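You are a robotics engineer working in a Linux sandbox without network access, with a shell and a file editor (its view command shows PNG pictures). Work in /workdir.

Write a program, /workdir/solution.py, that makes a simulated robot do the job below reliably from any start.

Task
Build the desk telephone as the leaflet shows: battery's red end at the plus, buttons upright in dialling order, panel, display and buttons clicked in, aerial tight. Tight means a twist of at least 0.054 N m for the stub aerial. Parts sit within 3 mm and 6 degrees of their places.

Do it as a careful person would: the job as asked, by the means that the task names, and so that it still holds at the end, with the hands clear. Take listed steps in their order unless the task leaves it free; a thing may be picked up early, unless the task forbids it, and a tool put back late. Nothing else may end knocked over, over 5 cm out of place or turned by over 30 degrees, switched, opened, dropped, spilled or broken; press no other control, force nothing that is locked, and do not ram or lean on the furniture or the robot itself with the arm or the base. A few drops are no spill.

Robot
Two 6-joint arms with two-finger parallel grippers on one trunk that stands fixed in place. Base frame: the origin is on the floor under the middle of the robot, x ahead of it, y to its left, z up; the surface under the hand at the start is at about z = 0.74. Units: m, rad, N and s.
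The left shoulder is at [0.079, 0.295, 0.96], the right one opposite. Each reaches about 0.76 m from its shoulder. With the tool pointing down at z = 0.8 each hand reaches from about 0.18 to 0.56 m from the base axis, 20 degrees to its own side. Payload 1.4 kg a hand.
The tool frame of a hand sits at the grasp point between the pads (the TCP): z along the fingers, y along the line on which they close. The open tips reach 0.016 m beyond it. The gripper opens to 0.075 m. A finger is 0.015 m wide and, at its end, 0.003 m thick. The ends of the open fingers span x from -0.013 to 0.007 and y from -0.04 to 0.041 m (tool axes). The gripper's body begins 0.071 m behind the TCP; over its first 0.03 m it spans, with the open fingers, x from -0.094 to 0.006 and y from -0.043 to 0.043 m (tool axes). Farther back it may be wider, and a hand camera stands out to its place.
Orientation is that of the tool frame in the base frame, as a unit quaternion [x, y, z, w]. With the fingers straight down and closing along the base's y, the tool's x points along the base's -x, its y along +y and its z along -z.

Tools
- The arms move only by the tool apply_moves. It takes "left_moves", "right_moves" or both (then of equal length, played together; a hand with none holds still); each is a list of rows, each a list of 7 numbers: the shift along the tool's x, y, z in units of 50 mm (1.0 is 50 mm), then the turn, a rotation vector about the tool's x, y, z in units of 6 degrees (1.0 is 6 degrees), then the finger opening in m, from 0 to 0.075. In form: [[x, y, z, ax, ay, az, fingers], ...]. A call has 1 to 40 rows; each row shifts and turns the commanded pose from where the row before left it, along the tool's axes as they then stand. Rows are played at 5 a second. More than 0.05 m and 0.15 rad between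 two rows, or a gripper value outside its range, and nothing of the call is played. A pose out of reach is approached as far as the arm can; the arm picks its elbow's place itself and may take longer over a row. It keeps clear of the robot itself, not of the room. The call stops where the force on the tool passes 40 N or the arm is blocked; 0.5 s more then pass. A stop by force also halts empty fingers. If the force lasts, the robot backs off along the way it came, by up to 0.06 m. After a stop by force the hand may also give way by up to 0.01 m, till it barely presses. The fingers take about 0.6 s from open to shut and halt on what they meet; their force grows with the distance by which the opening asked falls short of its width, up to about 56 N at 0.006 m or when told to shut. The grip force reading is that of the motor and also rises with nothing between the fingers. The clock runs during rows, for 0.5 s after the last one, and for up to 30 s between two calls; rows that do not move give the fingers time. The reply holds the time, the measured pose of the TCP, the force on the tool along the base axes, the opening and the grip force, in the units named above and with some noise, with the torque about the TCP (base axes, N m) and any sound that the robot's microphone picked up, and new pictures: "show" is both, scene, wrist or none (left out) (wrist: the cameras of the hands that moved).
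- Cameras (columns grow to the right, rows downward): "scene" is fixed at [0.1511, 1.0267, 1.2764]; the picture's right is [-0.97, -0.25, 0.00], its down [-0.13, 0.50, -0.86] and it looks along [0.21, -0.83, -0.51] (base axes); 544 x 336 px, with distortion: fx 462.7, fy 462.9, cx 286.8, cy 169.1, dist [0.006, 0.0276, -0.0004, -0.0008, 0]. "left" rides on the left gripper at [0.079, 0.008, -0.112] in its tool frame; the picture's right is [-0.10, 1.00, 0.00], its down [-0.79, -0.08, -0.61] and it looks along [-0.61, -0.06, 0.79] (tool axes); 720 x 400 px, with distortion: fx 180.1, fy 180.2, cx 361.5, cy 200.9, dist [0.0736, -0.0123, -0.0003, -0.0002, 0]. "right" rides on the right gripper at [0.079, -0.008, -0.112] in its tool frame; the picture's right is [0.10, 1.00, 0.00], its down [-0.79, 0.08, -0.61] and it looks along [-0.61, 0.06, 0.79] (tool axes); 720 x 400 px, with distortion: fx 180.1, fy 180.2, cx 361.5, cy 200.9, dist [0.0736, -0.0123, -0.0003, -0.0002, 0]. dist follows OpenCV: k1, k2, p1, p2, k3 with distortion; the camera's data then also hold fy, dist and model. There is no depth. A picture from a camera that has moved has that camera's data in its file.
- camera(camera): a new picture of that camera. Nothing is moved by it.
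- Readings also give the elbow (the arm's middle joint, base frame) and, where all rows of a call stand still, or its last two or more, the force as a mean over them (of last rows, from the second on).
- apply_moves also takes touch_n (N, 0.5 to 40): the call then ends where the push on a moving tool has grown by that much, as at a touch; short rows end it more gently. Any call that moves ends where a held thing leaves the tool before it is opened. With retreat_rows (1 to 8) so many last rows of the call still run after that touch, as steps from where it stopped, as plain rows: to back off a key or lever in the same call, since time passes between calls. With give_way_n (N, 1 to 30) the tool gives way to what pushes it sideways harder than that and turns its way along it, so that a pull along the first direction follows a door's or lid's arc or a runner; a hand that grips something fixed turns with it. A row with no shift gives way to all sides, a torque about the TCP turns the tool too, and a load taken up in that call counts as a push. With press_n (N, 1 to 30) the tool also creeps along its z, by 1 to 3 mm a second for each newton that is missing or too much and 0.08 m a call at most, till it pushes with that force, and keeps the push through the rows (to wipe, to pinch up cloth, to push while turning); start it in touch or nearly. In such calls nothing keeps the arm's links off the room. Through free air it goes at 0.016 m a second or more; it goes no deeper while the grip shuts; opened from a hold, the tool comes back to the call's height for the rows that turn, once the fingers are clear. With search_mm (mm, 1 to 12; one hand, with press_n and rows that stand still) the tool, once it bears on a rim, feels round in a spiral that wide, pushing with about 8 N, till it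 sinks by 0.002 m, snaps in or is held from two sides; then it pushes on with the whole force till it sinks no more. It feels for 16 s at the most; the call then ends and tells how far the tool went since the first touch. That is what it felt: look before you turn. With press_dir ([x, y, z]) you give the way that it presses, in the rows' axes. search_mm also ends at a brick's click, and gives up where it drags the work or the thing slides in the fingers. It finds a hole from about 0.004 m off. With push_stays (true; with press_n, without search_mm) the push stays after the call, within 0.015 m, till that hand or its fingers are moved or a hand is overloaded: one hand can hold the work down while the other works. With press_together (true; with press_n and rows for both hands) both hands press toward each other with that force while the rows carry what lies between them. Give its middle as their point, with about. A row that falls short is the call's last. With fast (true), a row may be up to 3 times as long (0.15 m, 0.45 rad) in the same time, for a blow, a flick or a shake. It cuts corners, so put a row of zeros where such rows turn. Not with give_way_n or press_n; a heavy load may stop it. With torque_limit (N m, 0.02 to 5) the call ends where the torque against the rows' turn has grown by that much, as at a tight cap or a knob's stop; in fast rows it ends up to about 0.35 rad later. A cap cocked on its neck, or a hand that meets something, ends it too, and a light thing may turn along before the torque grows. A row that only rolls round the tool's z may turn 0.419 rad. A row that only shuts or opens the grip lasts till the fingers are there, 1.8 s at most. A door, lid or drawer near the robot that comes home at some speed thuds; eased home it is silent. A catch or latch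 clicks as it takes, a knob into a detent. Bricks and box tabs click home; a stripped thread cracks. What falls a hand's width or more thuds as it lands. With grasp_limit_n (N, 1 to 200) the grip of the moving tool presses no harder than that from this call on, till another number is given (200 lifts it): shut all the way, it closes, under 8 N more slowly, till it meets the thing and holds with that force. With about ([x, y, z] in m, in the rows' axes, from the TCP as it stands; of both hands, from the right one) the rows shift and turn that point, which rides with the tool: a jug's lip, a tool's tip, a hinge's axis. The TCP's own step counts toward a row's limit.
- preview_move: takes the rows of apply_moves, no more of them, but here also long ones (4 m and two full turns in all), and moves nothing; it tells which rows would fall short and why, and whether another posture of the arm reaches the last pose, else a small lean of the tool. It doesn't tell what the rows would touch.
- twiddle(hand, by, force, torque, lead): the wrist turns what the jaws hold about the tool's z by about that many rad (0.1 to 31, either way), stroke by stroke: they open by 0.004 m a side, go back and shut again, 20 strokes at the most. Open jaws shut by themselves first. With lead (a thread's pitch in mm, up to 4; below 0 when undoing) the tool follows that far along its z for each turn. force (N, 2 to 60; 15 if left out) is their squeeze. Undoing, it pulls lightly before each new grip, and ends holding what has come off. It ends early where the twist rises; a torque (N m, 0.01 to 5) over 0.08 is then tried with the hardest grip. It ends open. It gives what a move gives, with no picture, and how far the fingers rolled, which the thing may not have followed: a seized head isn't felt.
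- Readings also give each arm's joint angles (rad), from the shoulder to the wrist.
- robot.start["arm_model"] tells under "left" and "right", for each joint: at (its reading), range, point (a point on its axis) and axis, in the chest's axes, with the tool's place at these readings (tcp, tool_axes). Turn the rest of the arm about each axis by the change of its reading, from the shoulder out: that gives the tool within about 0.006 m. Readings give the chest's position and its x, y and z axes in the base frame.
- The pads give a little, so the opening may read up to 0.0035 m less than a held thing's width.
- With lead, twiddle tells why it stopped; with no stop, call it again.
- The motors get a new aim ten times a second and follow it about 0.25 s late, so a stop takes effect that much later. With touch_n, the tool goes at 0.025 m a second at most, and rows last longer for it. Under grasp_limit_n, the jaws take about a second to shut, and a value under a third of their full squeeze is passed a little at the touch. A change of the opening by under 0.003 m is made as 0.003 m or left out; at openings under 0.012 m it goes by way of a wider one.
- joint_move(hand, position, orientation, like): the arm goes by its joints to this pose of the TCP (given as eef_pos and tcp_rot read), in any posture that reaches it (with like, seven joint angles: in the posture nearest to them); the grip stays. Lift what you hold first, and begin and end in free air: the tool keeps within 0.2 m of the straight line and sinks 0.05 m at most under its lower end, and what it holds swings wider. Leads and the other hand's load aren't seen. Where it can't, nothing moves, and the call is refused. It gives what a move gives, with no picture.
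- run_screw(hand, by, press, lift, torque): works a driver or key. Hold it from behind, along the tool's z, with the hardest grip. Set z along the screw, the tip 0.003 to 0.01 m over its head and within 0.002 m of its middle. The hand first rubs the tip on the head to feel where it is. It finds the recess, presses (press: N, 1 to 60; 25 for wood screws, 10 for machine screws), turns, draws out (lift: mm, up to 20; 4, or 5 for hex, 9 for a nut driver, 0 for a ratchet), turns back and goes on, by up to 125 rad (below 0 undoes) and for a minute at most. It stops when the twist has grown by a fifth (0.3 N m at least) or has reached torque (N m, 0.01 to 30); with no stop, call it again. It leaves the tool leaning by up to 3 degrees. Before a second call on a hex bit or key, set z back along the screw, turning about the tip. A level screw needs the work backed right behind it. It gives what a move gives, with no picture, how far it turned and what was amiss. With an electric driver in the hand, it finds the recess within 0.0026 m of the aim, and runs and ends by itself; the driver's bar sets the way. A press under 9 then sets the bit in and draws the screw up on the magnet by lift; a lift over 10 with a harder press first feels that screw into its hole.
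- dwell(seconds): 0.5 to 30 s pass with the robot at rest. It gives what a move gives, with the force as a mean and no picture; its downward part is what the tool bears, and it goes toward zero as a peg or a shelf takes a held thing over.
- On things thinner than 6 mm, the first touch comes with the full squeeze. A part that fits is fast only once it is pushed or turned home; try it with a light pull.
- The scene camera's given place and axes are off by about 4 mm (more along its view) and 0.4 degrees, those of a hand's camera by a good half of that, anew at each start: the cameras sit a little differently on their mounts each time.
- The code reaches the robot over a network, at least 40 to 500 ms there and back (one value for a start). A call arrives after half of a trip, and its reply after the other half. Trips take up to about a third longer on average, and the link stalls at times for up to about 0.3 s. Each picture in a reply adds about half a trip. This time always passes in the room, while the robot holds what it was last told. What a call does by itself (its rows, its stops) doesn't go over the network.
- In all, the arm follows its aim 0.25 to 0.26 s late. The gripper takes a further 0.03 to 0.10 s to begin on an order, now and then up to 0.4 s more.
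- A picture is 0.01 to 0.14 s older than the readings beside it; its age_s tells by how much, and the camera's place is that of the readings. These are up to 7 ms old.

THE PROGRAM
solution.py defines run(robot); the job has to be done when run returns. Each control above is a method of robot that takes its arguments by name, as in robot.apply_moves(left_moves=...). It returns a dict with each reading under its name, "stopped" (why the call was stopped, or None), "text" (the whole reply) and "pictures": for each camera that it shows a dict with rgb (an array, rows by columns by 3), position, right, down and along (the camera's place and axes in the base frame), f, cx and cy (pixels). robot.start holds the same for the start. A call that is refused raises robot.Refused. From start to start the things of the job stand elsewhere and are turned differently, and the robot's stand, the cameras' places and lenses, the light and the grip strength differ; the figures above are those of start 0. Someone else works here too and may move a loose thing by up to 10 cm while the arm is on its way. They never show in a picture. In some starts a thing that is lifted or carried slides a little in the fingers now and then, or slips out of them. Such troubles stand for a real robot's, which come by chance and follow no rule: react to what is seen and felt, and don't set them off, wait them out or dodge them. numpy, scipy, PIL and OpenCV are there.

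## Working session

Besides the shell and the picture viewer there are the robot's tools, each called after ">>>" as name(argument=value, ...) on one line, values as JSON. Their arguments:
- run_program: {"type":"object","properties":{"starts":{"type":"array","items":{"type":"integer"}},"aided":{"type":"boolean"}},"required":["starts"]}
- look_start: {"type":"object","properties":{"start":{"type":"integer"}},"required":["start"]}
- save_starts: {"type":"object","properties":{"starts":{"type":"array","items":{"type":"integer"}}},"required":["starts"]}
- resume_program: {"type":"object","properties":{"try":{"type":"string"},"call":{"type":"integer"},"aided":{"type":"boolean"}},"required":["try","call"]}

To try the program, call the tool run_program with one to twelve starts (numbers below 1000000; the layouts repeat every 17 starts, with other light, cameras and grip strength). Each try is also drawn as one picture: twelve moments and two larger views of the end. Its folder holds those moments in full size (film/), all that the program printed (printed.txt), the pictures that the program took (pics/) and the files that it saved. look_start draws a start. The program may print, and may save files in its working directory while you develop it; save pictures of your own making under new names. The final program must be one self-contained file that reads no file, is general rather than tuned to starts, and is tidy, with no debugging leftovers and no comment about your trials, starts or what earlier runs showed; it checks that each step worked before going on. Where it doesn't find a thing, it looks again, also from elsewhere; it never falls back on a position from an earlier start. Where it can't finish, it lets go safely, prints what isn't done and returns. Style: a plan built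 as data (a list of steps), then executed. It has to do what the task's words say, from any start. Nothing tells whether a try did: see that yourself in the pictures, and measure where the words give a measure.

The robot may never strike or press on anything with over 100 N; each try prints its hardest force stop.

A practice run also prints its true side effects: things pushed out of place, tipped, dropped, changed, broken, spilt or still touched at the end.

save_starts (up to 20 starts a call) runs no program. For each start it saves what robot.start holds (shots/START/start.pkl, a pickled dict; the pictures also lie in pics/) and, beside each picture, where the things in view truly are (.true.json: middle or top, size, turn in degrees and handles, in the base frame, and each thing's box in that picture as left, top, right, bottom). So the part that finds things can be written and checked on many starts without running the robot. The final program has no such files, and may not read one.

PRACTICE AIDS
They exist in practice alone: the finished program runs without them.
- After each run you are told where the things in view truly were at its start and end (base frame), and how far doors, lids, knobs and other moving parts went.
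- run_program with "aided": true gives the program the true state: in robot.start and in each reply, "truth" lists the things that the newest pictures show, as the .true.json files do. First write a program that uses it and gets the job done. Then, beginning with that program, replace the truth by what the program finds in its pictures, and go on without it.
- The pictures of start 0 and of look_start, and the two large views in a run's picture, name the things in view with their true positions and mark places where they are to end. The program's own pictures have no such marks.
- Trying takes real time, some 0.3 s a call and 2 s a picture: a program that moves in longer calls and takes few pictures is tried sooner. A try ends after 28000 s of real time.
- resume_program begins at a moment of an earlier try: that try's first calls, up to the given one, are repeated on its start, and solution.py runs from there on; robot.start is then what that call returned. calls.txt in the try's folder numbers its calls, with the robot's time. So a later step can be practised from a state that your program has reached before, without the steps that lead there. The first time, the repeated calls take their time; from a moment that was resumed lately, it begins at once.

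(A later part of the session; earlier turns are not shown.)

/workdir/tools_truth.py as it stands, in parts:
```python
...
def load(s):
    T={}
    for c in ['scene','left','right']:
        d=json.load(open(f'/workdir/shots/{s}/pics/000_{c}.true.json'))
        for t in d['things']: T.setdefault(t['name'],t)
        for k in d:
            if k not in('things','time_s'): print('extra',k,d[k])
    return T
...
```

View /tmp/m1.png

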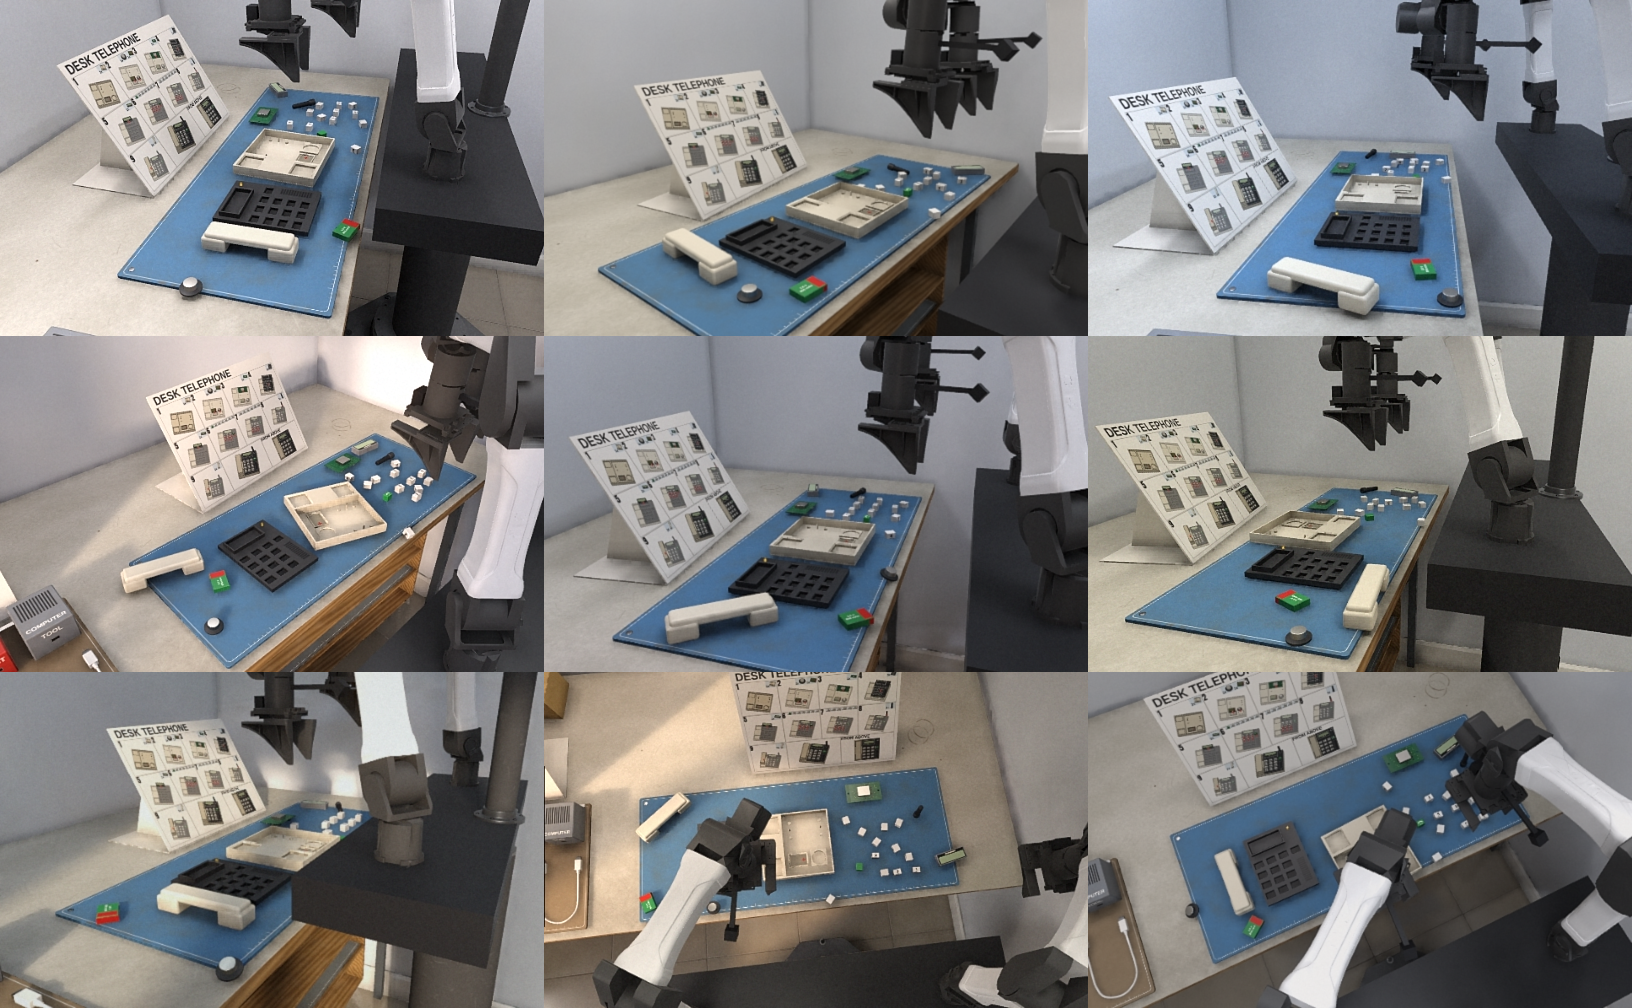

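View /tmp/m2.png

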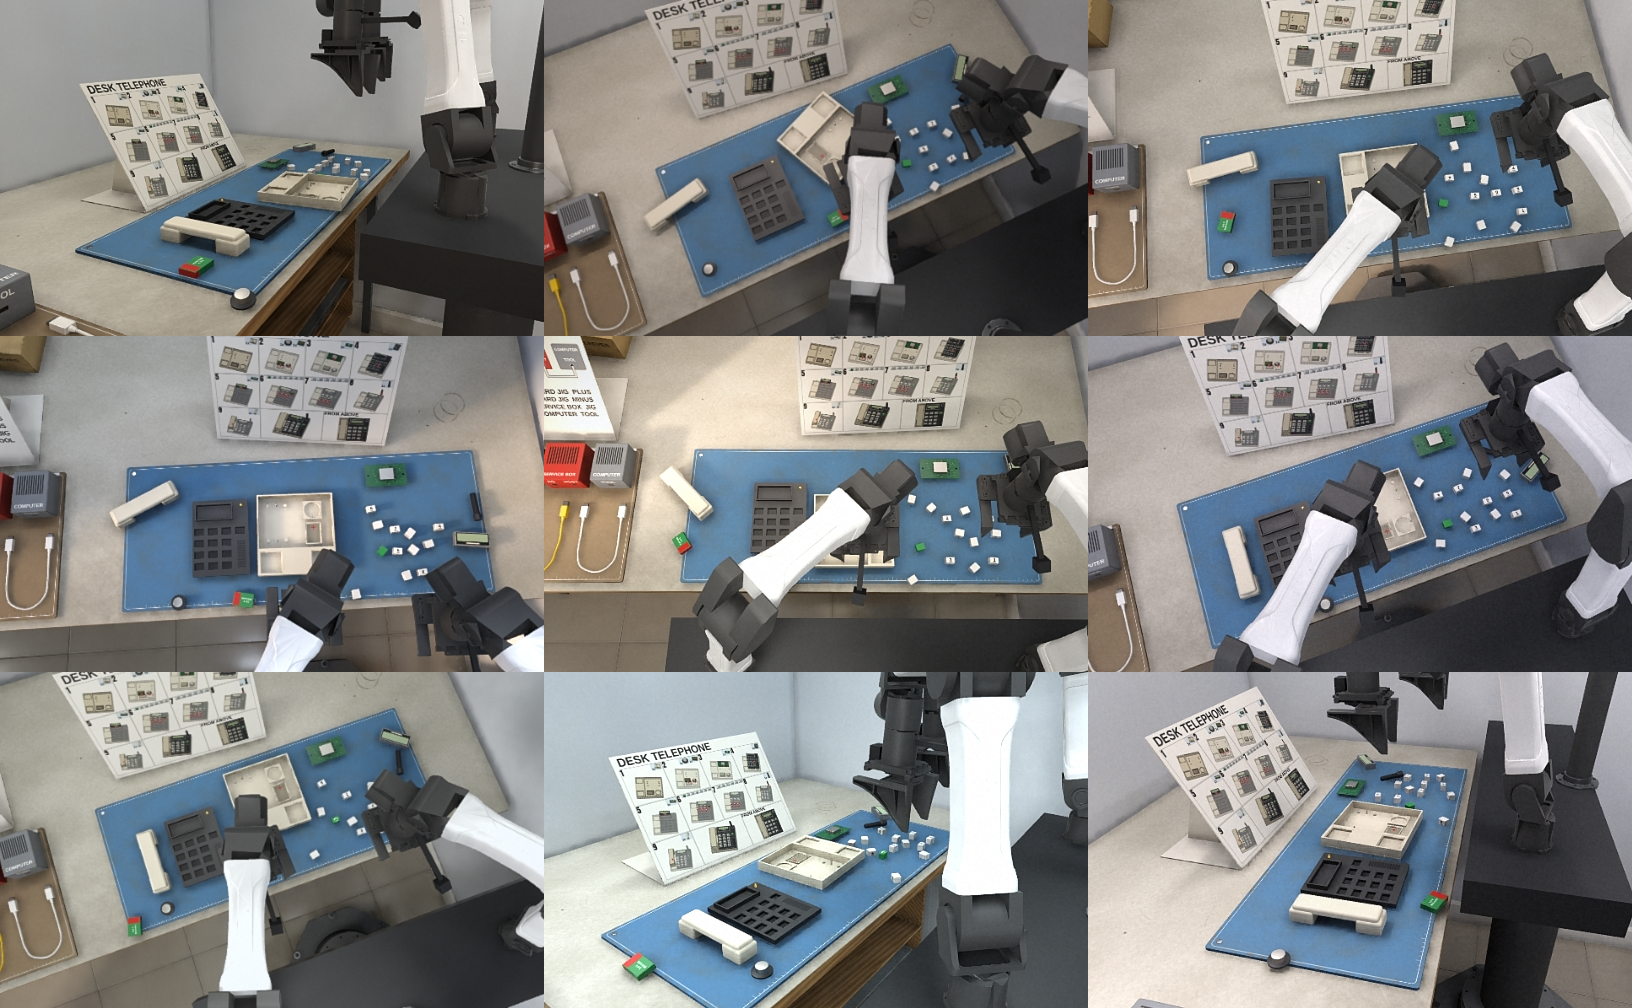

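```bash
cd /workdir; cat > dev/lib0.py <<'E'
import pickle, time, os
import numpy as np, cv2
from scipy.spatial.transform import Rotation as Rot
np.set_printoptions(precision=4, suppress=True, linewidth=160)
DOWN = np.diag([-1.0, 1.0, -1.0])
def rz(a): return Rot.from_euler('z', a, degrees=True).as_matrix()
def ry(a): return Rot.from_euler('y', a, degrees=True).as_matrix()
def rx(a): return Rot.from_euler('x', a, degrees=True).as_matrix()
def ori(yaw=0, pitch=0, roll=0):
    "pitch>0: fingers point forward (camera goes low)"
    return rz(yaw) @ ry(-pitch) @ rx(roll) @ DOWN
LOG = []
class Arm:
    def __init__(s, robot, side):
        s.robot, s.side = robot, side
        s.read(robot.start); s.sync(); s.grip = min(0.075, s.width)
    def read(s, r):
        s.r = r
        s.p = np.array(r[s.side + '_eef_pos']); s.R = Rot.from_quat(r[s.side + '_tcp_rot']).as_matrix()
        s.width = r[s.side + '_width']; s.q = np.array(r[s.side + '_joint angles']); s.F = np.array(r[s.side+'_force'])
    def sync(s): s.cp, s.cR = s.p.copy(), s.R.copy()
    def rows(s, p, R, grip=None, step=0.045, turn=0.14, hold=0):
        if grip is not None: s.grip = grip
        rv = Rot.from_matrix(s.cR.T @ R).as_rotvec()
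        n = int(max(1, np.ceil(np.linalg.norm(p - s.cp) / step), np.ceil(np.linalg.norm(rv) / turn)))
        d = (p - s.cp) / n; out = []; Rk = s.cR
        dR = Rot.from_rotvec(rv / n).as_matrix()
        for i in range(n):
            out.append(list(Rk.T @ d / 0.05) + list(rv / n / np.radians(6)) + [s.grip]); Rk = Rk @ dR
        s.cp, s.cR = np.array(p, float), R
        return [[float(v) for v in r] for r in out] + [[0] * 6 + [s.grip]] * hold
    def go(s, p, R, grip=None, show='none', step=0.045, turn=0.14, hold=0, tag='', sync=False, **kw):
        if sync: s.sync()
        rows = s.rows(np.array(p, float), R, grip, step, turn, hold)
        t0 = time.time()
        while rows:
            part, rows = rows[:40], rows[40:]
            if show != 'none' and not rows: kw['show'] = show
            r = s.robot.apply_moves(**{s.side + '_moves': part}, **kw)
        s.read(r); LOG.append((tag, s.side, s.cp.copy(), s.cR.copy(), r))
        print(tag, s.side, 't=%.1f' % r['t'], 'real %.1f' % (time.time() - t0), 'cmd', s.cp, 'err mm', (s.p - s.cp) * 1e3, 'deg', np.degrees(Rot.from_matrix(s.R @ s.cR.T).as_rotvec()), 'w', s.width, 'F', s.F, 'q', s.q, r['stopped'])
        return r
def dump():
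    pickle.dump(LOG, open('log.pkl', 'wb'))
E
cat > dev/ex1.py <<'E'
def run(robot):
    L, R = Arm(robot, 'left'), Arm(robot, 'right')
    try:
        R.go([0.30, -0.35, 0.98], ori(0), tag='park')
        n = np.array([-0.86, 0, 0.5])
        for k, (y, s) in enumerate([(0.23, 0.10), (0.23, 0.18), (0.23, 0.26), (0.06, 0.26), (0.06, 0.18), (0.06, 0.10)]):
            c = np.array([0.605, y, 0.74]) + (s+0.06) * np.array([0.5, 0, 0.86])
            r = L.go(c + 0.05 * n, ori(0, 55), show='wrist', tag='leaf%d' % k)
        print(r['text']); print({k: v for k, v in r.items() if k not in ('text', 'pictures')})
        L.go([0.42, 0.14, 0.92], ori(0, 0), show='wrist', tag='base')
        L.go([0.42, 0.14, 0.82], ori(0, 0), show='wrist', tag='base')
        L.go([0.42, 0.33, 0.82], ori(0, 0), show='wrist', tag='panel')
        L.go([0.42, 0.46, 0.83], ori(0, 0), show='wrist', tag='handset')
        L.go([0.30, 0.35, 0.98], ori(0, 0), show='wrist', tag='park')
        for p in [(0.36, -0.12, 0.9), (0.36, -0.12, 0.80), (0.45, -0.2, 0.80), (0.52, -0.08, 0.80), (0.42, -0.05, 0.80), (0.30, -0.14, 0.80)]:
            R.go(p, ori(0, 0), show='wrist', tag='btn')
        for i in range(3): R.go(R.cp, R.cR, tag='still')
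    finally:
        dump()
E
cat dev/lib0.py dev/ex1.py > solution.py
```

```text
(no output)
```

>>> run_program(starts=[0], aided=true)

```text
start 0: the program ran to its end; ended at 30 s after 21 calls; force stops 0; side effects: none; picture: runs/003_start0/film.png
truly, at the start (base frame, m): telephone base middle [0.381, 0.135, 0.758], turned -94.0 degrees; phone cell pack middle [0.211, 0.363, 0.752], turned -109.0 degrees; round loudspeaker middle [0.425, 0.558, 0.753], turned -55.0 degrees; main circuit board middle [0.498, -0.075, 0.759], turned -90.0 degrees; cordless handset middle [0.365, 0.448, 0.764], turned -90.0 degrees; keypad panel middle [0.365, 0.33, 0.758], turned -90.0 degrees; display unit middle [0.509, -0.261, 0.755], turned -55.0 degrees; number one button middle [0.273, -0.199, 0.753], turned -132.0 degrees; number two button middle [0.344, -0.098, 0.753], turned 53.0 degrees; number three button middle [0.231, -0.085, 0.753], turned -68.0 degrees; number four button middle [0.364, -0.175, 0.753], turned 78.0 degrees; number five button middle [0.31, -0.082, 0.754], turned -97.0 degrees; number six button middle [0.414, -0.03, 0.754], turned -82.0 degrees; call button middle [0.324, 0.002, 0.753], turned 57.0 degrees; number seven button middle [0.38, -0.123, 0.753], turned 91.0 degrees; number eight button middle [0.232, 0.058, 0.753], turned 148.0 degrees
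truly, at the end (base frame, m): telephone base middle [0.381, 0.135, 0.758], turned -94.0 degrees; phone cell pack middle [0.211, 0.363, 0.752], turned -109.0 degrees; round loudspeaker middle [0.421, 0.575, 0.75], turned -46.0 degrees; main circuit board middle [0.471, -0.074, 0.758], turned -89.0 degrees; cordless handset middle [0.362, 0.537, 0.766], turned 98.0 degrees; keypad panel middle [0.365, 0.33, 0.758], turned -90.0 degrees; display unit middle [0.509, -0.261, 0.755], turned -55.0 degrees; number one button middle [0.273, -0.199, 0.753], turned -132.0 degrees; number two button middle [0.344, -0.098, 0.753], turned 53.0 degrees; number three button middle [0.231, -0.085, 0.753], turned -68.0 degrees; number four button middle [0.364, -0.175, 0.753], turned 78.0 degrees; number five button middle [0.31, -0.082, 0.754], turned -97.0 degrees; number six button middle [0.414, -0.03, 0.754], turned -82.0 degrees; call button middle [0.324, 0.002, 0.753], turned 57.0 degrees; number seven button middle [0.38, -0.123, 0.753], turned 91.0 degrees; number eight button middle [0.232, 0.058, 0.753], turned 148.0 degrees
3438 -1.4896  0.6875] w 0.075 F [ 1.4  0.8 -0.5] q [0.03  0.478 0.    1.573 1.065 1.578 0.042] None
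base left t=13.4 real 0.8 cmd [0.42 0.14 0.82] err mm [-22.1 150.1 -22.1] deg [0.3438 1.0313 0.3438] w 0.075 F [0.9 0.2 0.9] q [0.028 0.623 0.    1.761 0.773 1.574 0.033] None
panel left t=15.2 real 1.2 cmd [0.42 0.33 0.82] err mm [-13.  148.9 -25.2] deg [ 0.2292 -0.9167  1.1459] w 0.075 F [-2.8 -1.  -0.2] q [-0.431  0.763  0.     1.524  0.84   1.569 -0.41 ] None
handset left t=16.5 real 1.1 cmd [0.42 0.46 0.83] err mm [-11.8 150.1 -23.6] deg [ 0.6875 -1.8332  1.1458] w 0.075 F [-2.3 -1.7  0. ] q [-0.674  1.023  0.     0.986  1.1    1.56  -0.654] None
park left t=18.3 real 1.1 cmd [0.3  0.35 0.98] err mm [-15.9 152.4 -24.8] deg [ 0.     -0.9167 -0.4584] w 0.075 F [2.7 1.5 0.7] q [-0.651  0.234  0.     1.66   1.236  1.56  -0.66 ] None
btn right t=20.2 real 0.9 cmd [ 0.36 -0.12  0.9 ] err mm [-1.8 -2.  -1.2] deg [0.2292 0.1146 1.1459] w 0.075 F [-3.2 -1.  -0.3] q [0.48  0.473 0.    1.562 1.107 1.567 0.459] None
btn right t=21.6 real 0.7 cmd [ 0.36 -0.12  0.8 ] err mm [-4.5 -3.2  4. ] deg [-0.3438  1.1459  0.3438] w 0.075 F [ 0.1 -0.4  0.9] q [0.48  0.616 0.    1.744 0.799 1.567 0.473] None
btn right t=22.9 real 0.7 cmd [ 0.45 -0.2   0.8 ] err mm [7.3 1.6 1.9] deg [ 0.3437 -1.4896 -1.1458] w 0.075 F [-2.9 -0.9  0.6] q [0.225 0.822 0.    1.382 0.911 1.571 0.244] None
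btn right t=24.6 real 0.8 cmd [ 0.52 -0.08  0.8 ] err mm [ -5.8 -21.8   2.6] deg [ 0.6875 -1.6041  0.5729] w 0.075 F [-2.9 -1.1  0.8] q [0.379 1.36  0.    0.339 1.414 1.569 0.368] None
btn right t=26.0 real 1.3 cmd [ 0.42 -0.05  0.8 ] err mm [-21.5 -29.3  -0.6] deg [-1.0311  2.4059  1.0311] w 0.075 F [ 3.4  2.  -0.3] q [0.524 0.855 0.    1.342 0.988 1.566 0.506] None
btn right t=27.5 real 0.8 cmd [ 0.3  -0.14  0.8 ] err mm [-19.  -21.3  -0.4] deg [-0.5729  1.6042 -0.5729] w 0.075 F [ 1.6  0.4 -1.2] q [0.478 0.377 0.    2.159 0.635 1.567 0.489] None
still right t=28.4 real 0.2 cmd [ 0.3  -0.14  0.8 ] err mm [-16.  -19.8  -1.4] deg [ 0.      0.4584 -0.3438] w 0.075 F [ 2.5  1.1 -0.1] q [0.478 0.372 0.    2.166 0.613 1.567 0.487] None
still right t=29.3 real 0.2 cmd [ 0.3  -0.14  0.8 ] err mm [-16.  -19.8  -1.4] deg [ 0.      0.4584 -0.3438] w 0.075 F [ 2.4  1.9 -1.2] q [0.478 0.372 0.    2.166 0.613 1.567 0.487] None
still right t=30.2 real 0.2 cmd [ 0.3  -0.14  0.8 ] err mm [-16.  -19.8  -1.4] deg [ 0.      0.4584 -0.3438] w 0.075 F [ 2.8  1.2 -1.5] q [0.478 0.372 0.    2.166 0.613 1.567 0.485] None
```

```bash
cd /workdir/runs/003_start0; ls . pics film; cut -c1-260 printed.txt | head -60; cat calls.txt | cut -c1-200 | head
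```

```text
.:
calls.txt
film
film.png
log.pkl
pics
printed.txt
solution.py

film:
00_0s.png
01_5s.png
02_5s.png
03_12s.png
04_12s.png
05_18s.png
06_18s.png
07_25s.png
08_25s.png
09_30s.png
10_30s.png
11_30s.png

pics:
000_left.json
000_left.png
000_right.json
000_right.png
000_scene.json
000_scene.png
002_left.json
002_left.png
003_left.json
003_left.png
005_left.json
005_left.png
006_left.json
006_left.png
007_left.json
007_left.png
008_left.json
008_left.png
009_left.json
009_left.png
011_left.json
011_left.png
012_left.json
012_left.png
013_left.json
013_left.png
014_left.json
014_left.png
016_right.json
016_right.png
017_right.json
017_right.png
018_right.json
018_right.png
019_right.json
019_right.png
021_right.json
021_right.png
022_right.json
022_right.png
park right t=2.0 real 0.5 cmd [ 0.3  -0.35  0.98] err mm [-4.4  3.6  0.2] deg [-0.3438  0.3438 -1.6042] w 0.075 F [-3.3  0.  -1.1] q [-0.166  0.049  0.     1.777  1.323  1.576 -0.138] None
leaf0 left t=4.3 real 1.0 cmd [0.642  0.23   0.9026] err mm [-9.  -2.8 -4.6] deg [-0.3619  2.6895  0.199 ] w 0.075 F [-4.7  0.7 -0.4] q [0.154 0.651 0.    1.525 0.058 1.689 0.101] None
leaf1 left t=5.4 real 0.6 cmd [0.682  0.23   0.9714] err mm [11.  -0.9 11.8] deg [-0.777  -3.4096  0.4999] w 0.075 F [-4.1  0.1  0. ] q [0.136 0.771 0.    1.047 0.307 1.688 0.089] None
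leaf2 left t=6.5 real 0.7 cmd [0.722  0.23   1.0402] err mm [ -6.   -0.2 -11.4] deg [-0.6266 -3.1537  0.7074] w 0.075 F [-2.1  0.6  0.4] q [0.129 1.073 0.    0.298 0.761 1.686 0.084] None
leaf3 left t=7.5 real 0.6 cmd [0.722  0.06   1.0402] err mm [-18.4 148.2 -32.2] deg [ 0.3173  1.4089 -0.6096] w 0.075 F [ 1.1 -0.3 -1.6] q [0.168 1.114 0.    0.25  0.85  1.7   0.089] None
leaf4 left t=8.8 real 0.7 cmd [0.682  0.06   0.9714] err mm [-23.4 152.  -33.1] deg [ 0.7238  3.2016 -0.3981] w 0.075 F [ 4.6 -0.9 -0.8] q [0.178 0.726 0.    1.225 0.293 1.71  0.096] None
leaf5 left t=9.9 real 0.6 cmd [0.642  0.06   0.9026] err mm [-25.  151.  -34.1] deg [ 0.7774  3.1516 -0.5001] w 0.075 F [ 4.9 -0.7 -3.4] q [ 0.195  0.656  0.     1.637 -0.045  1.724  0.106] None
t: 9.9
left_eef_pos: [0.617, 0.211, 0.8685]
left_tcp_rot: [0.007, 0.899, 0.004, 0.437]
left_force: [4.9, -0.7, -3.4]
left_wrist_torque: [0.0, 0.01, -0.05]
left_width: 0.075
left_grip_force: 0.1
left_joint angles: [0.195, 0.656, 0.0, 1.637, -0.045, 1.724, 0.106]
left_elbow: [0.238, 0.2651, 1.1689]
right_eef_pos: [0.2967, -0.3484, 0.9799]
right_tcp_rot: [0.003, 1.0, -0.003, -0.002]
right_force: [-1.7, 0.3, 0.0]
right_wrist_torque: [-0.02, 0.03, -0.03]
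right_width: 0.075
right_grip_force: 0.0
right_joint angles: [-0.168, 0.051, 0.0, 1.775, 1.319, 1.576, -0.161]
right_elbow: [0.0931, -0.3061, 1.2241]
left joints allow a turn about the tool's z of: [2.094, -1.92]
chest position: [-0.0001, 0.0, 0.9601]
chest axes: [[1.0, 0.0, 0.0], [0.0, 1.0, 0.0], [0.0, 0.0, 1.0]]
{'stopped': None, 't': 9.9, 'left_eef_pos': [0.617, 0.211, 0.8685], 'left_tcp_rot': [0.007, 0.899, 0.004, 0.437], 'left_force': [4.9, -0.7, -3.4], 'left_wrist_torque': [0.0, 0.01, -0.05], 'left_width': 0.075, 'left_grip_force': 0.1, 'left_joint angles': [0.195
base left t=12.1 real 0.9 cmd [0.42 0.14 0.92] err mm [-11.2 148.8 -26.8] deg [ 0.3438 -1.4896  0.6875] w 0.075 F [ 1.4  0.8 -0.5] q [0.03  0.478 0.    1.573 1.065 1.578 0.042] None
base left t=13.4 real 0.8 cmd [0.42 0.14 0.82] err mm [-22.1 150.1 -22.1] deg [0.3438 1.0313 0.3438] w 0.075 F [0.9 0.2 0.9] q [0.028 0.623 0.    1.761 0.773 1.574 0.033] None
panel left t=15.2 real 1.2 cmd [0.42 0.33 0.82] err mm [-13.  148.9 -25.2] deg [ 0.2292 -0.9167  1.1459] w 0.075 F [-2.8 -1.  -0.2] q [-0.431  0.763  0.     1.524  0.84   1.569 -0.41 ] None
handset left t=16.5 real 1.1 cmd [0.42 0.46 0.83] err mm [-11.8 150.1 -23.6] deg [ 0.6875 -1.8332  1.1458] w 0.075 F [-2.3 -1.7  0. ] q [-0.674  1.023  0.     0.986  1.1    1.56  -0.654] None
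park left t=18.3 real 1.1 cmd [0.3  0.35 0.98] err mm [-15.9 152.4 -24.8] deg [ 0.     -0.9167 -0.4584] w 0.075 F [2.7 1.5 0.7] q [-0.651  0.234  0.     1.66   1.236  1.56  -0.66 ] None
btn right t=20.2 real 0.9 cmd [ 0.36 -0.12  0.9 ] err mm [-1.8 -2.  -1.2] deg [0.2292 0.1146 1.1459] w 0.075 F [-3.2 -1.  -0.3] q [0.48  0.473 0.    1.562 1.107 1.567 0.459] None
btn right t=21.6 real 0.7 cmd [ 0.36 -0.12  0.8 ] err mm [-4.5 -3.2  4. ] deg [-0.3438  1.1459  0.3438] w 0.075 F [ 0.1 -0.4  0.9] q [0.48  0.616 0.    1.744 0.799 1.567 0.473] None
btn right t=22.9 real 0.7 cmd [ 0.45 -0.2   0.8 ] err mm [7.3 1.6 1.9] deg [ 0.3437 -1.4896 -1.1458] w 0.075 F [-2.9 -0.9  0.6] q [0.225 0.822 0.    1.382 0.911 1.571 0.244] None
btn right t=24.6 real 0.8 cmd [ 0.52 -0.08  0.8 ] err mm [ -5.8 -21.8   2.6] deg [ 0.6875 -1.6041  0.5729] w 0.075 F [-2.9 -1.1  0.8] q [0.379 1.36  0.    0.339 1.414 1.569 0.368] None
btn right t=26.0 real 1.3 cmd [ 0.42 -0.05  0.8 ] err mm [-21.5 -29.3  -0.6] deg [-1.0311  2.4059  1.0311] w 0.075 F [ 3.4  2.  -0.3] q [0.524 0.855 0.    1.342 0.988 1.566 0.506] None
btn right t=27.5 real 0.8 cmd [ 0.3  -0.14  0.8 ] err mm [-19.  -21.3  -0.4] deg [-0.5729  1.6042 -0.5729] w 0.075 F [ 1.6  0.4 -1.2] q [0.478 0.377 0.    2.159 0.635 1.567 0.489] None
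still right t=28.4 real 0.2 cmd [ 0.3  -0.14  0.8 ] err mm [-16.  -19.8  -1.4] deg [ 0.      0.4584 -0.3438] w 0.075 F [ 2.5  1.1 -0.1] q [0.478 0.372 0.    2.166 0.613 1.567 0.487] None
still right t=29.3 real 0.2 cmd [ 0.3  -0.14  0.8 ] err mm [-16.  -19.8  -1.4] deg [ 0.      0.4584 -0.3438] w 0.075 F [ 2.4  1.9 -1.2] q [0.478 0.372 0.    2.166 0.613 1.567 0.487] None
still right t=30.2 real 0.2 cmd [ 0.3  -0.14  0.8 ] err mm [-16.  -19.8  -1.4] deg [ 0.      0.4584 -0.3438] w 0.075 F [ 2.8  1.2 -1.5] q [0.478 0.372 0.    2.166 0.613 1.567 0.485] None
1 2.0 s apply_moves
2 4.3 s apply_moves
3 5.4 s apply_moves
4 6.5 s apply_moves
5 7.5 s apply_moves
6 8.8 s apply_moves
7 9.9 s apply_moves
8 12.1 s apply_moves
9 13.4 s apply_moves
10 15.2 s apply_moves
```

View /workdir/runs/003_start0/film.png

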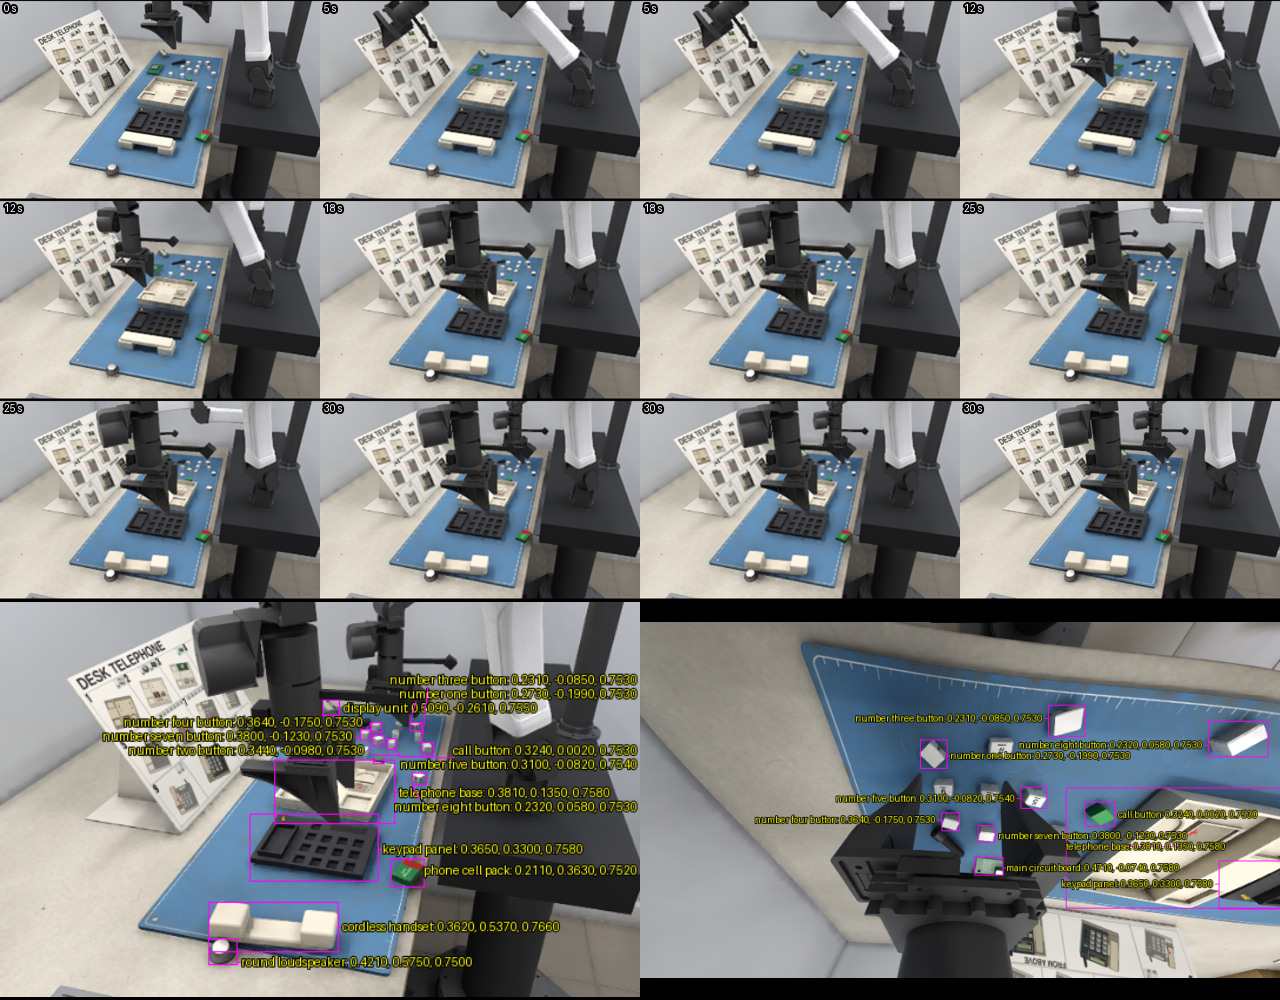

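```bash
cd /workdir/runs/003_start0; python3 -c "
import cv2,numpy as np,json,pickle
def und(n,s=2.5,W=1400,H=800):
    c=json.load(open(f'pics/{n}.json'));im=cv2.imread(f'pics/{n}.png')
    return cv2.resize(im[::-1,::-1],None,fx=2,fy=2,interpolation=cv2.INTER_CUBIC)
cv2.imwrite('/tmp/a.png',np.vstack([und('002_left'),und('003_left')]))
cv2.imwrite('/tmp/b.png',np.vstack([und('008_left'),und('009_left')]))
L=pickle.load(open('log.pkl','rb'))
print(L[4][4]['text']); print(L[4][4]['truth'])
"
```

```text
t: 7.5
left_eef_pos: [0.7036, 0.2082, 1.008]
left_tcp_rot: [0.006, 0.893, 0.0, 0.451]
left_force: [1.1, -0.3, -1.6]
left_wrist_torque: [0.03, 0.09, -0.02]
left_width: 0.075
left_grip_force: 0.0
left_joint angles: [0.168, 1.114, 0.0, 0.25, 0.85, 1.7, 0.089]
left_elbow: [0.3132, 0.2569, 1.077]
left hand out of reach, approached as far as the arm can: row 1 (row 1: the arm is stretched; short by 0.022 m and 0.0 rad)
right_eef_pos: [0.2966, -0.3485, 0.9799]
right_tcp_rot: [0.004, 1.0, -0.003, -0.002]
right_force: [-1.7, 1.2, -0.7]
right_wrist_torque: [-0.03, 0.05, -0.01]
right_width: 0.075
right_grip_force: 0.0
right_joint angles: [-0.169, 0.051, 0.0, 1.775, 1.319, 1.576, -0.161]
right_elbow: [0.0931, -0.3061, 1.2241]
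left joints allow a turn about the tool's z of: [2.094, -0.349]
chest position: [-0.0001, 0.0, 0.9601]
chest axes: [[1.0, 0.0, 0.0], [0.0, 1.0, 0.0], [0.0, 0.0, 1.0]]
[{'name': 'telephone base', 'centre': [0.381, 0.135, 0.758], 'size': [0.19, 0.18, 0.024], 'yaw': -94.0, 'tilt': 0, 'foot_top_z': [0.746, 0.77]}, {'name': 'phone cell pack', 'centre': [0.211, 0.363, 0.752], 'size': [0.046, 0.032, 0.012], 'yaw': -109.0, 'tilt': 0, 'foot_top_z': [0.746, 0.758]}, {'name': 'round loudspeaker', 'centre': [0.425, 0.558, 0.753], 'size': [0.036, 0.036, 0.014], 'yaw': -55.0, 'tilt': 0, 'foot_top_z': [0.746, 0.761]}, {'name': 'main circuit board', 'centre': [0.498, -0.075, 0.759], 'size': [0.1, 0.056, 0.011], 'yaw': -90.0, 'tilt': 0, 'foot_top_z': [0.754, 0.765]}, {'name': 'cordless handset', 'centre': [0.365, 0.448, 0.764], 'size': [0.044, 0.162, 0.036], 'yaw': -90.0, 'tilt': 0, 'foot_top_z': [0.746, 0.782]}, {'name': 'keypad panel', 'centre': [0.365, 0.33, 0.758], 'size': [0.132, 0.18, 0.024], 'yaw': -90.0, 'tilt': 0, 'foot_top_z': [0.746, 0.77]}, {'name': 'display unit', 'centre': [0.509, -0.261, 0.755], 'size': [0.08, 0.032, 0.018], 'yaw': -55.0, 'tilt': 0, 'foot_top_z': [0.746, 0.764]}, {'name': 'number one button', 'centre': [0.273, -0.199, 0.753], 'size': [0.02, 0.014, 0.017], 'yaw': -132.0, 'tilt': 90, 'foot_top_z': [0.746, 0.76]}, {'name': 'number two button', 'centre': [0.344, -0.098, 0.753], 'size': [0.02, 0.014, 0.017], 'yaw': 53.0, 'tilt': 90, 'foot_top_z': [0.746, 0.76]}, {'name': 'number three button', 'centre': [0.231, -0.085, 0.753], 'size': [0.02, 0.014, 0.017], 'yaw': -68.0, 'tilt': 90, 'foot_top_z': [0.746, 0.76]}, {'name': 'number four button', 'centre': [0.364, -0.175, 0.753], 'size': [0.02, 0.014, 0.017], 'yaw': 78.0, 'tilt': 90, 'foot_top_z': [0.746, 0.76]}, {'name':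 'number five button', 'centre': [0.31, -0.082, 0.754], 'size': [0.02, 0.014, 0.017], 'yaw': -97.0, 'tilt': 0, 'foot_top_z': [0.746, 0.763]}, {'name': 'number six button', 'centre': [0.414, -0.03, 0.754], 'size': [0.02, 0.014, 0.017], 'yaw': -82.0, 'tilt': 0, 'foot_top_z': [0.746, 0.763]}, {'name': 'call button', 'centre': [0.324, 0.002, 0.753], 'size': [0.02, 0.014, 0.017], 'yaw': 57.0, 'tilt': 90, 'foot_top_z': [0.746, 0.76]}, {'name': 'number seven button', 'centre': [0.38, -0.123, 0.753], 'size': [0.02, 0.014, 0.017], 'yaw': 91.0, 'tilt': 90, 'foot_top_z': [0.746, 0.76]}, {'name': 'number eight button', 'centre': [0.232, 0.058, 0.753], 'size': [0.02, 0.014, 0.017], 'yaw': 148.0, 'tilt': 90, 'foot_top_z': [0.746, 0.76]}]
```

View /tmp/a.png

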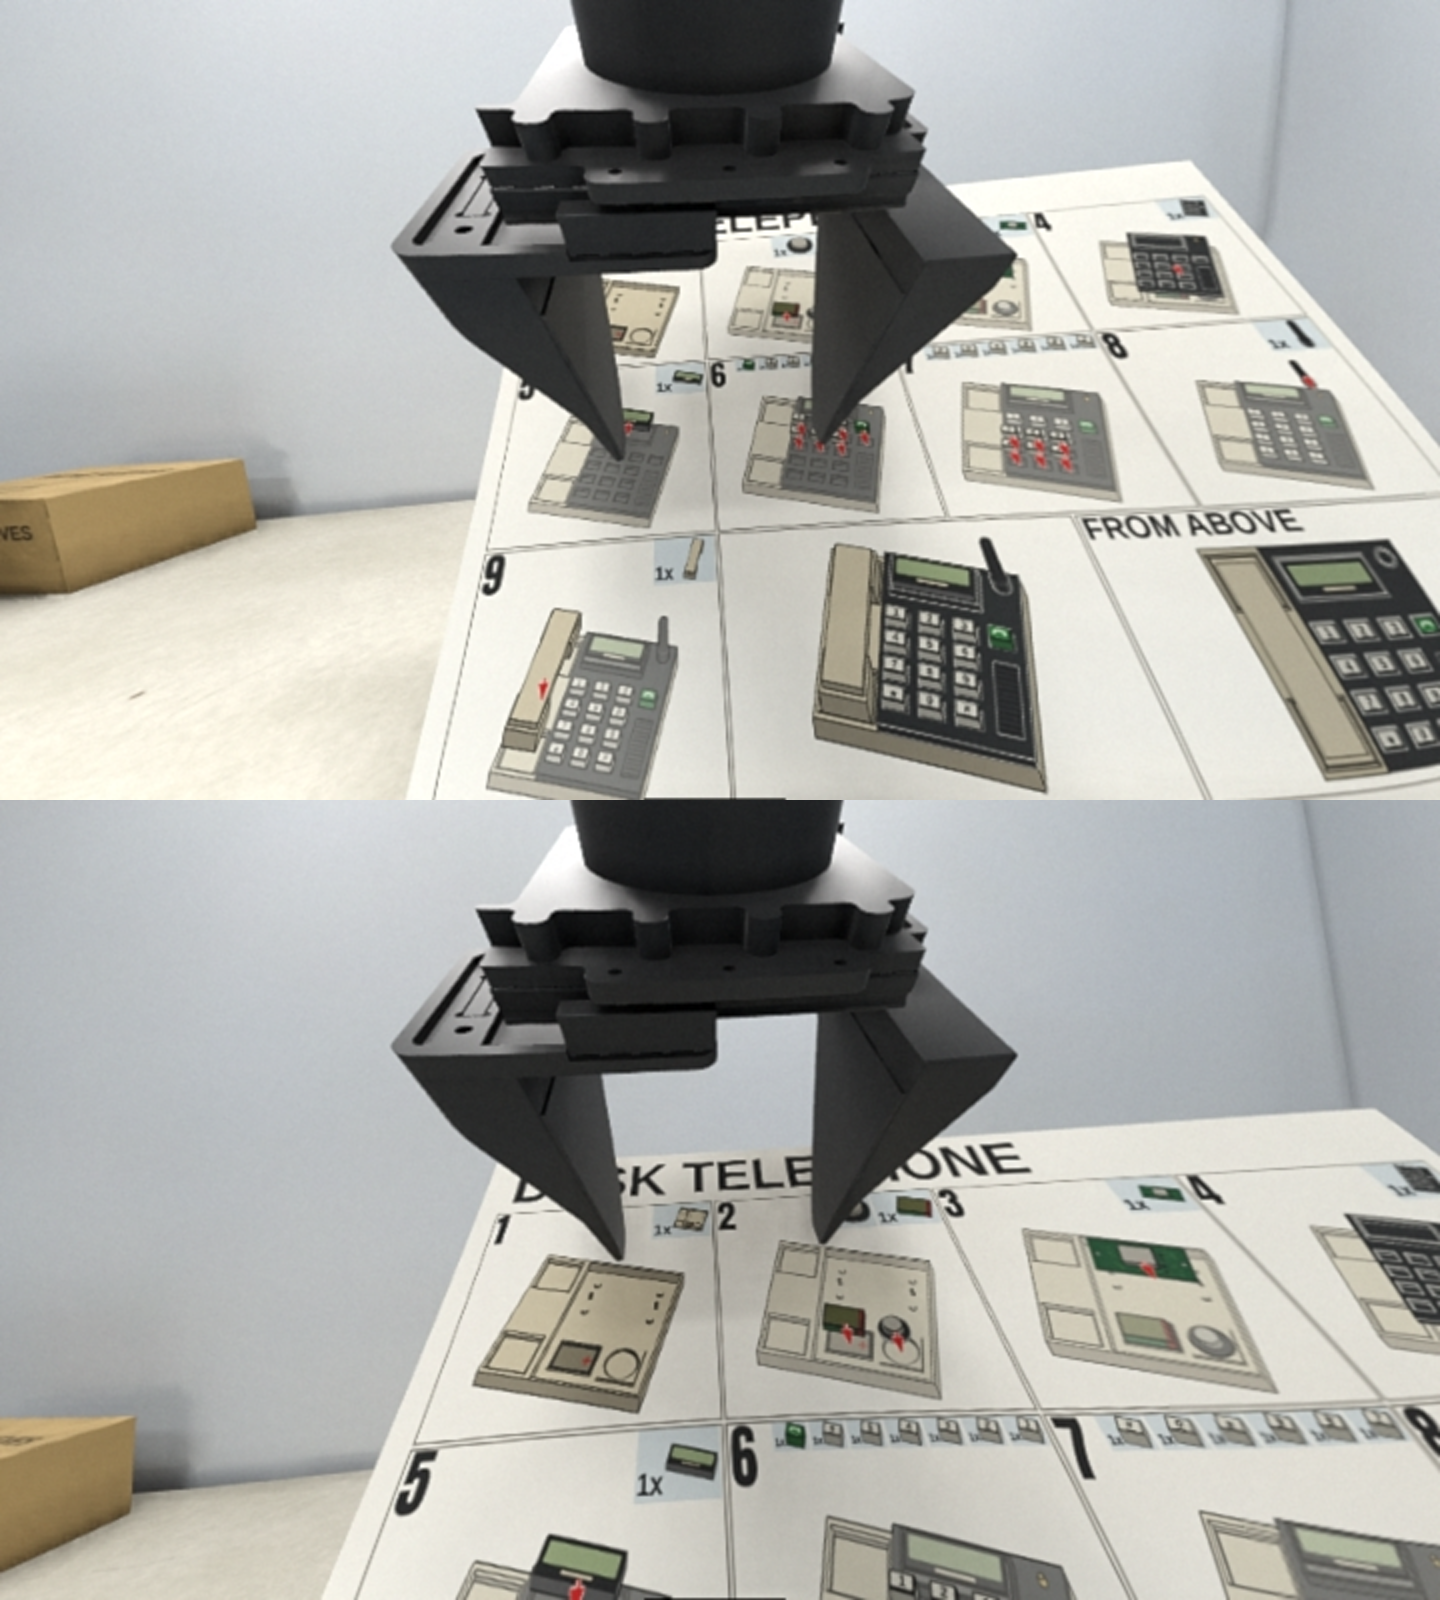

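```bash
cd /workdir/runs/003_start0; python3 -c "
import cv2,numpy as np,json,pickle
def und(n,s=2.5,W=1400,H=800):
    c=json.load(open(f'pics/{n}.json'));im=cv2.imread(f'pics/{n}.png')
    return cv2.resize(im[:280][::-1,::-1],None,fx=2,fy=2,interpolation=cv2.INTER_CUBIC)
cv2.imwrite('/tmp/b.png',np.vstack([und('009_left'),und('017_right'),und('018_right')]))
"
```

```text
(no output)
```

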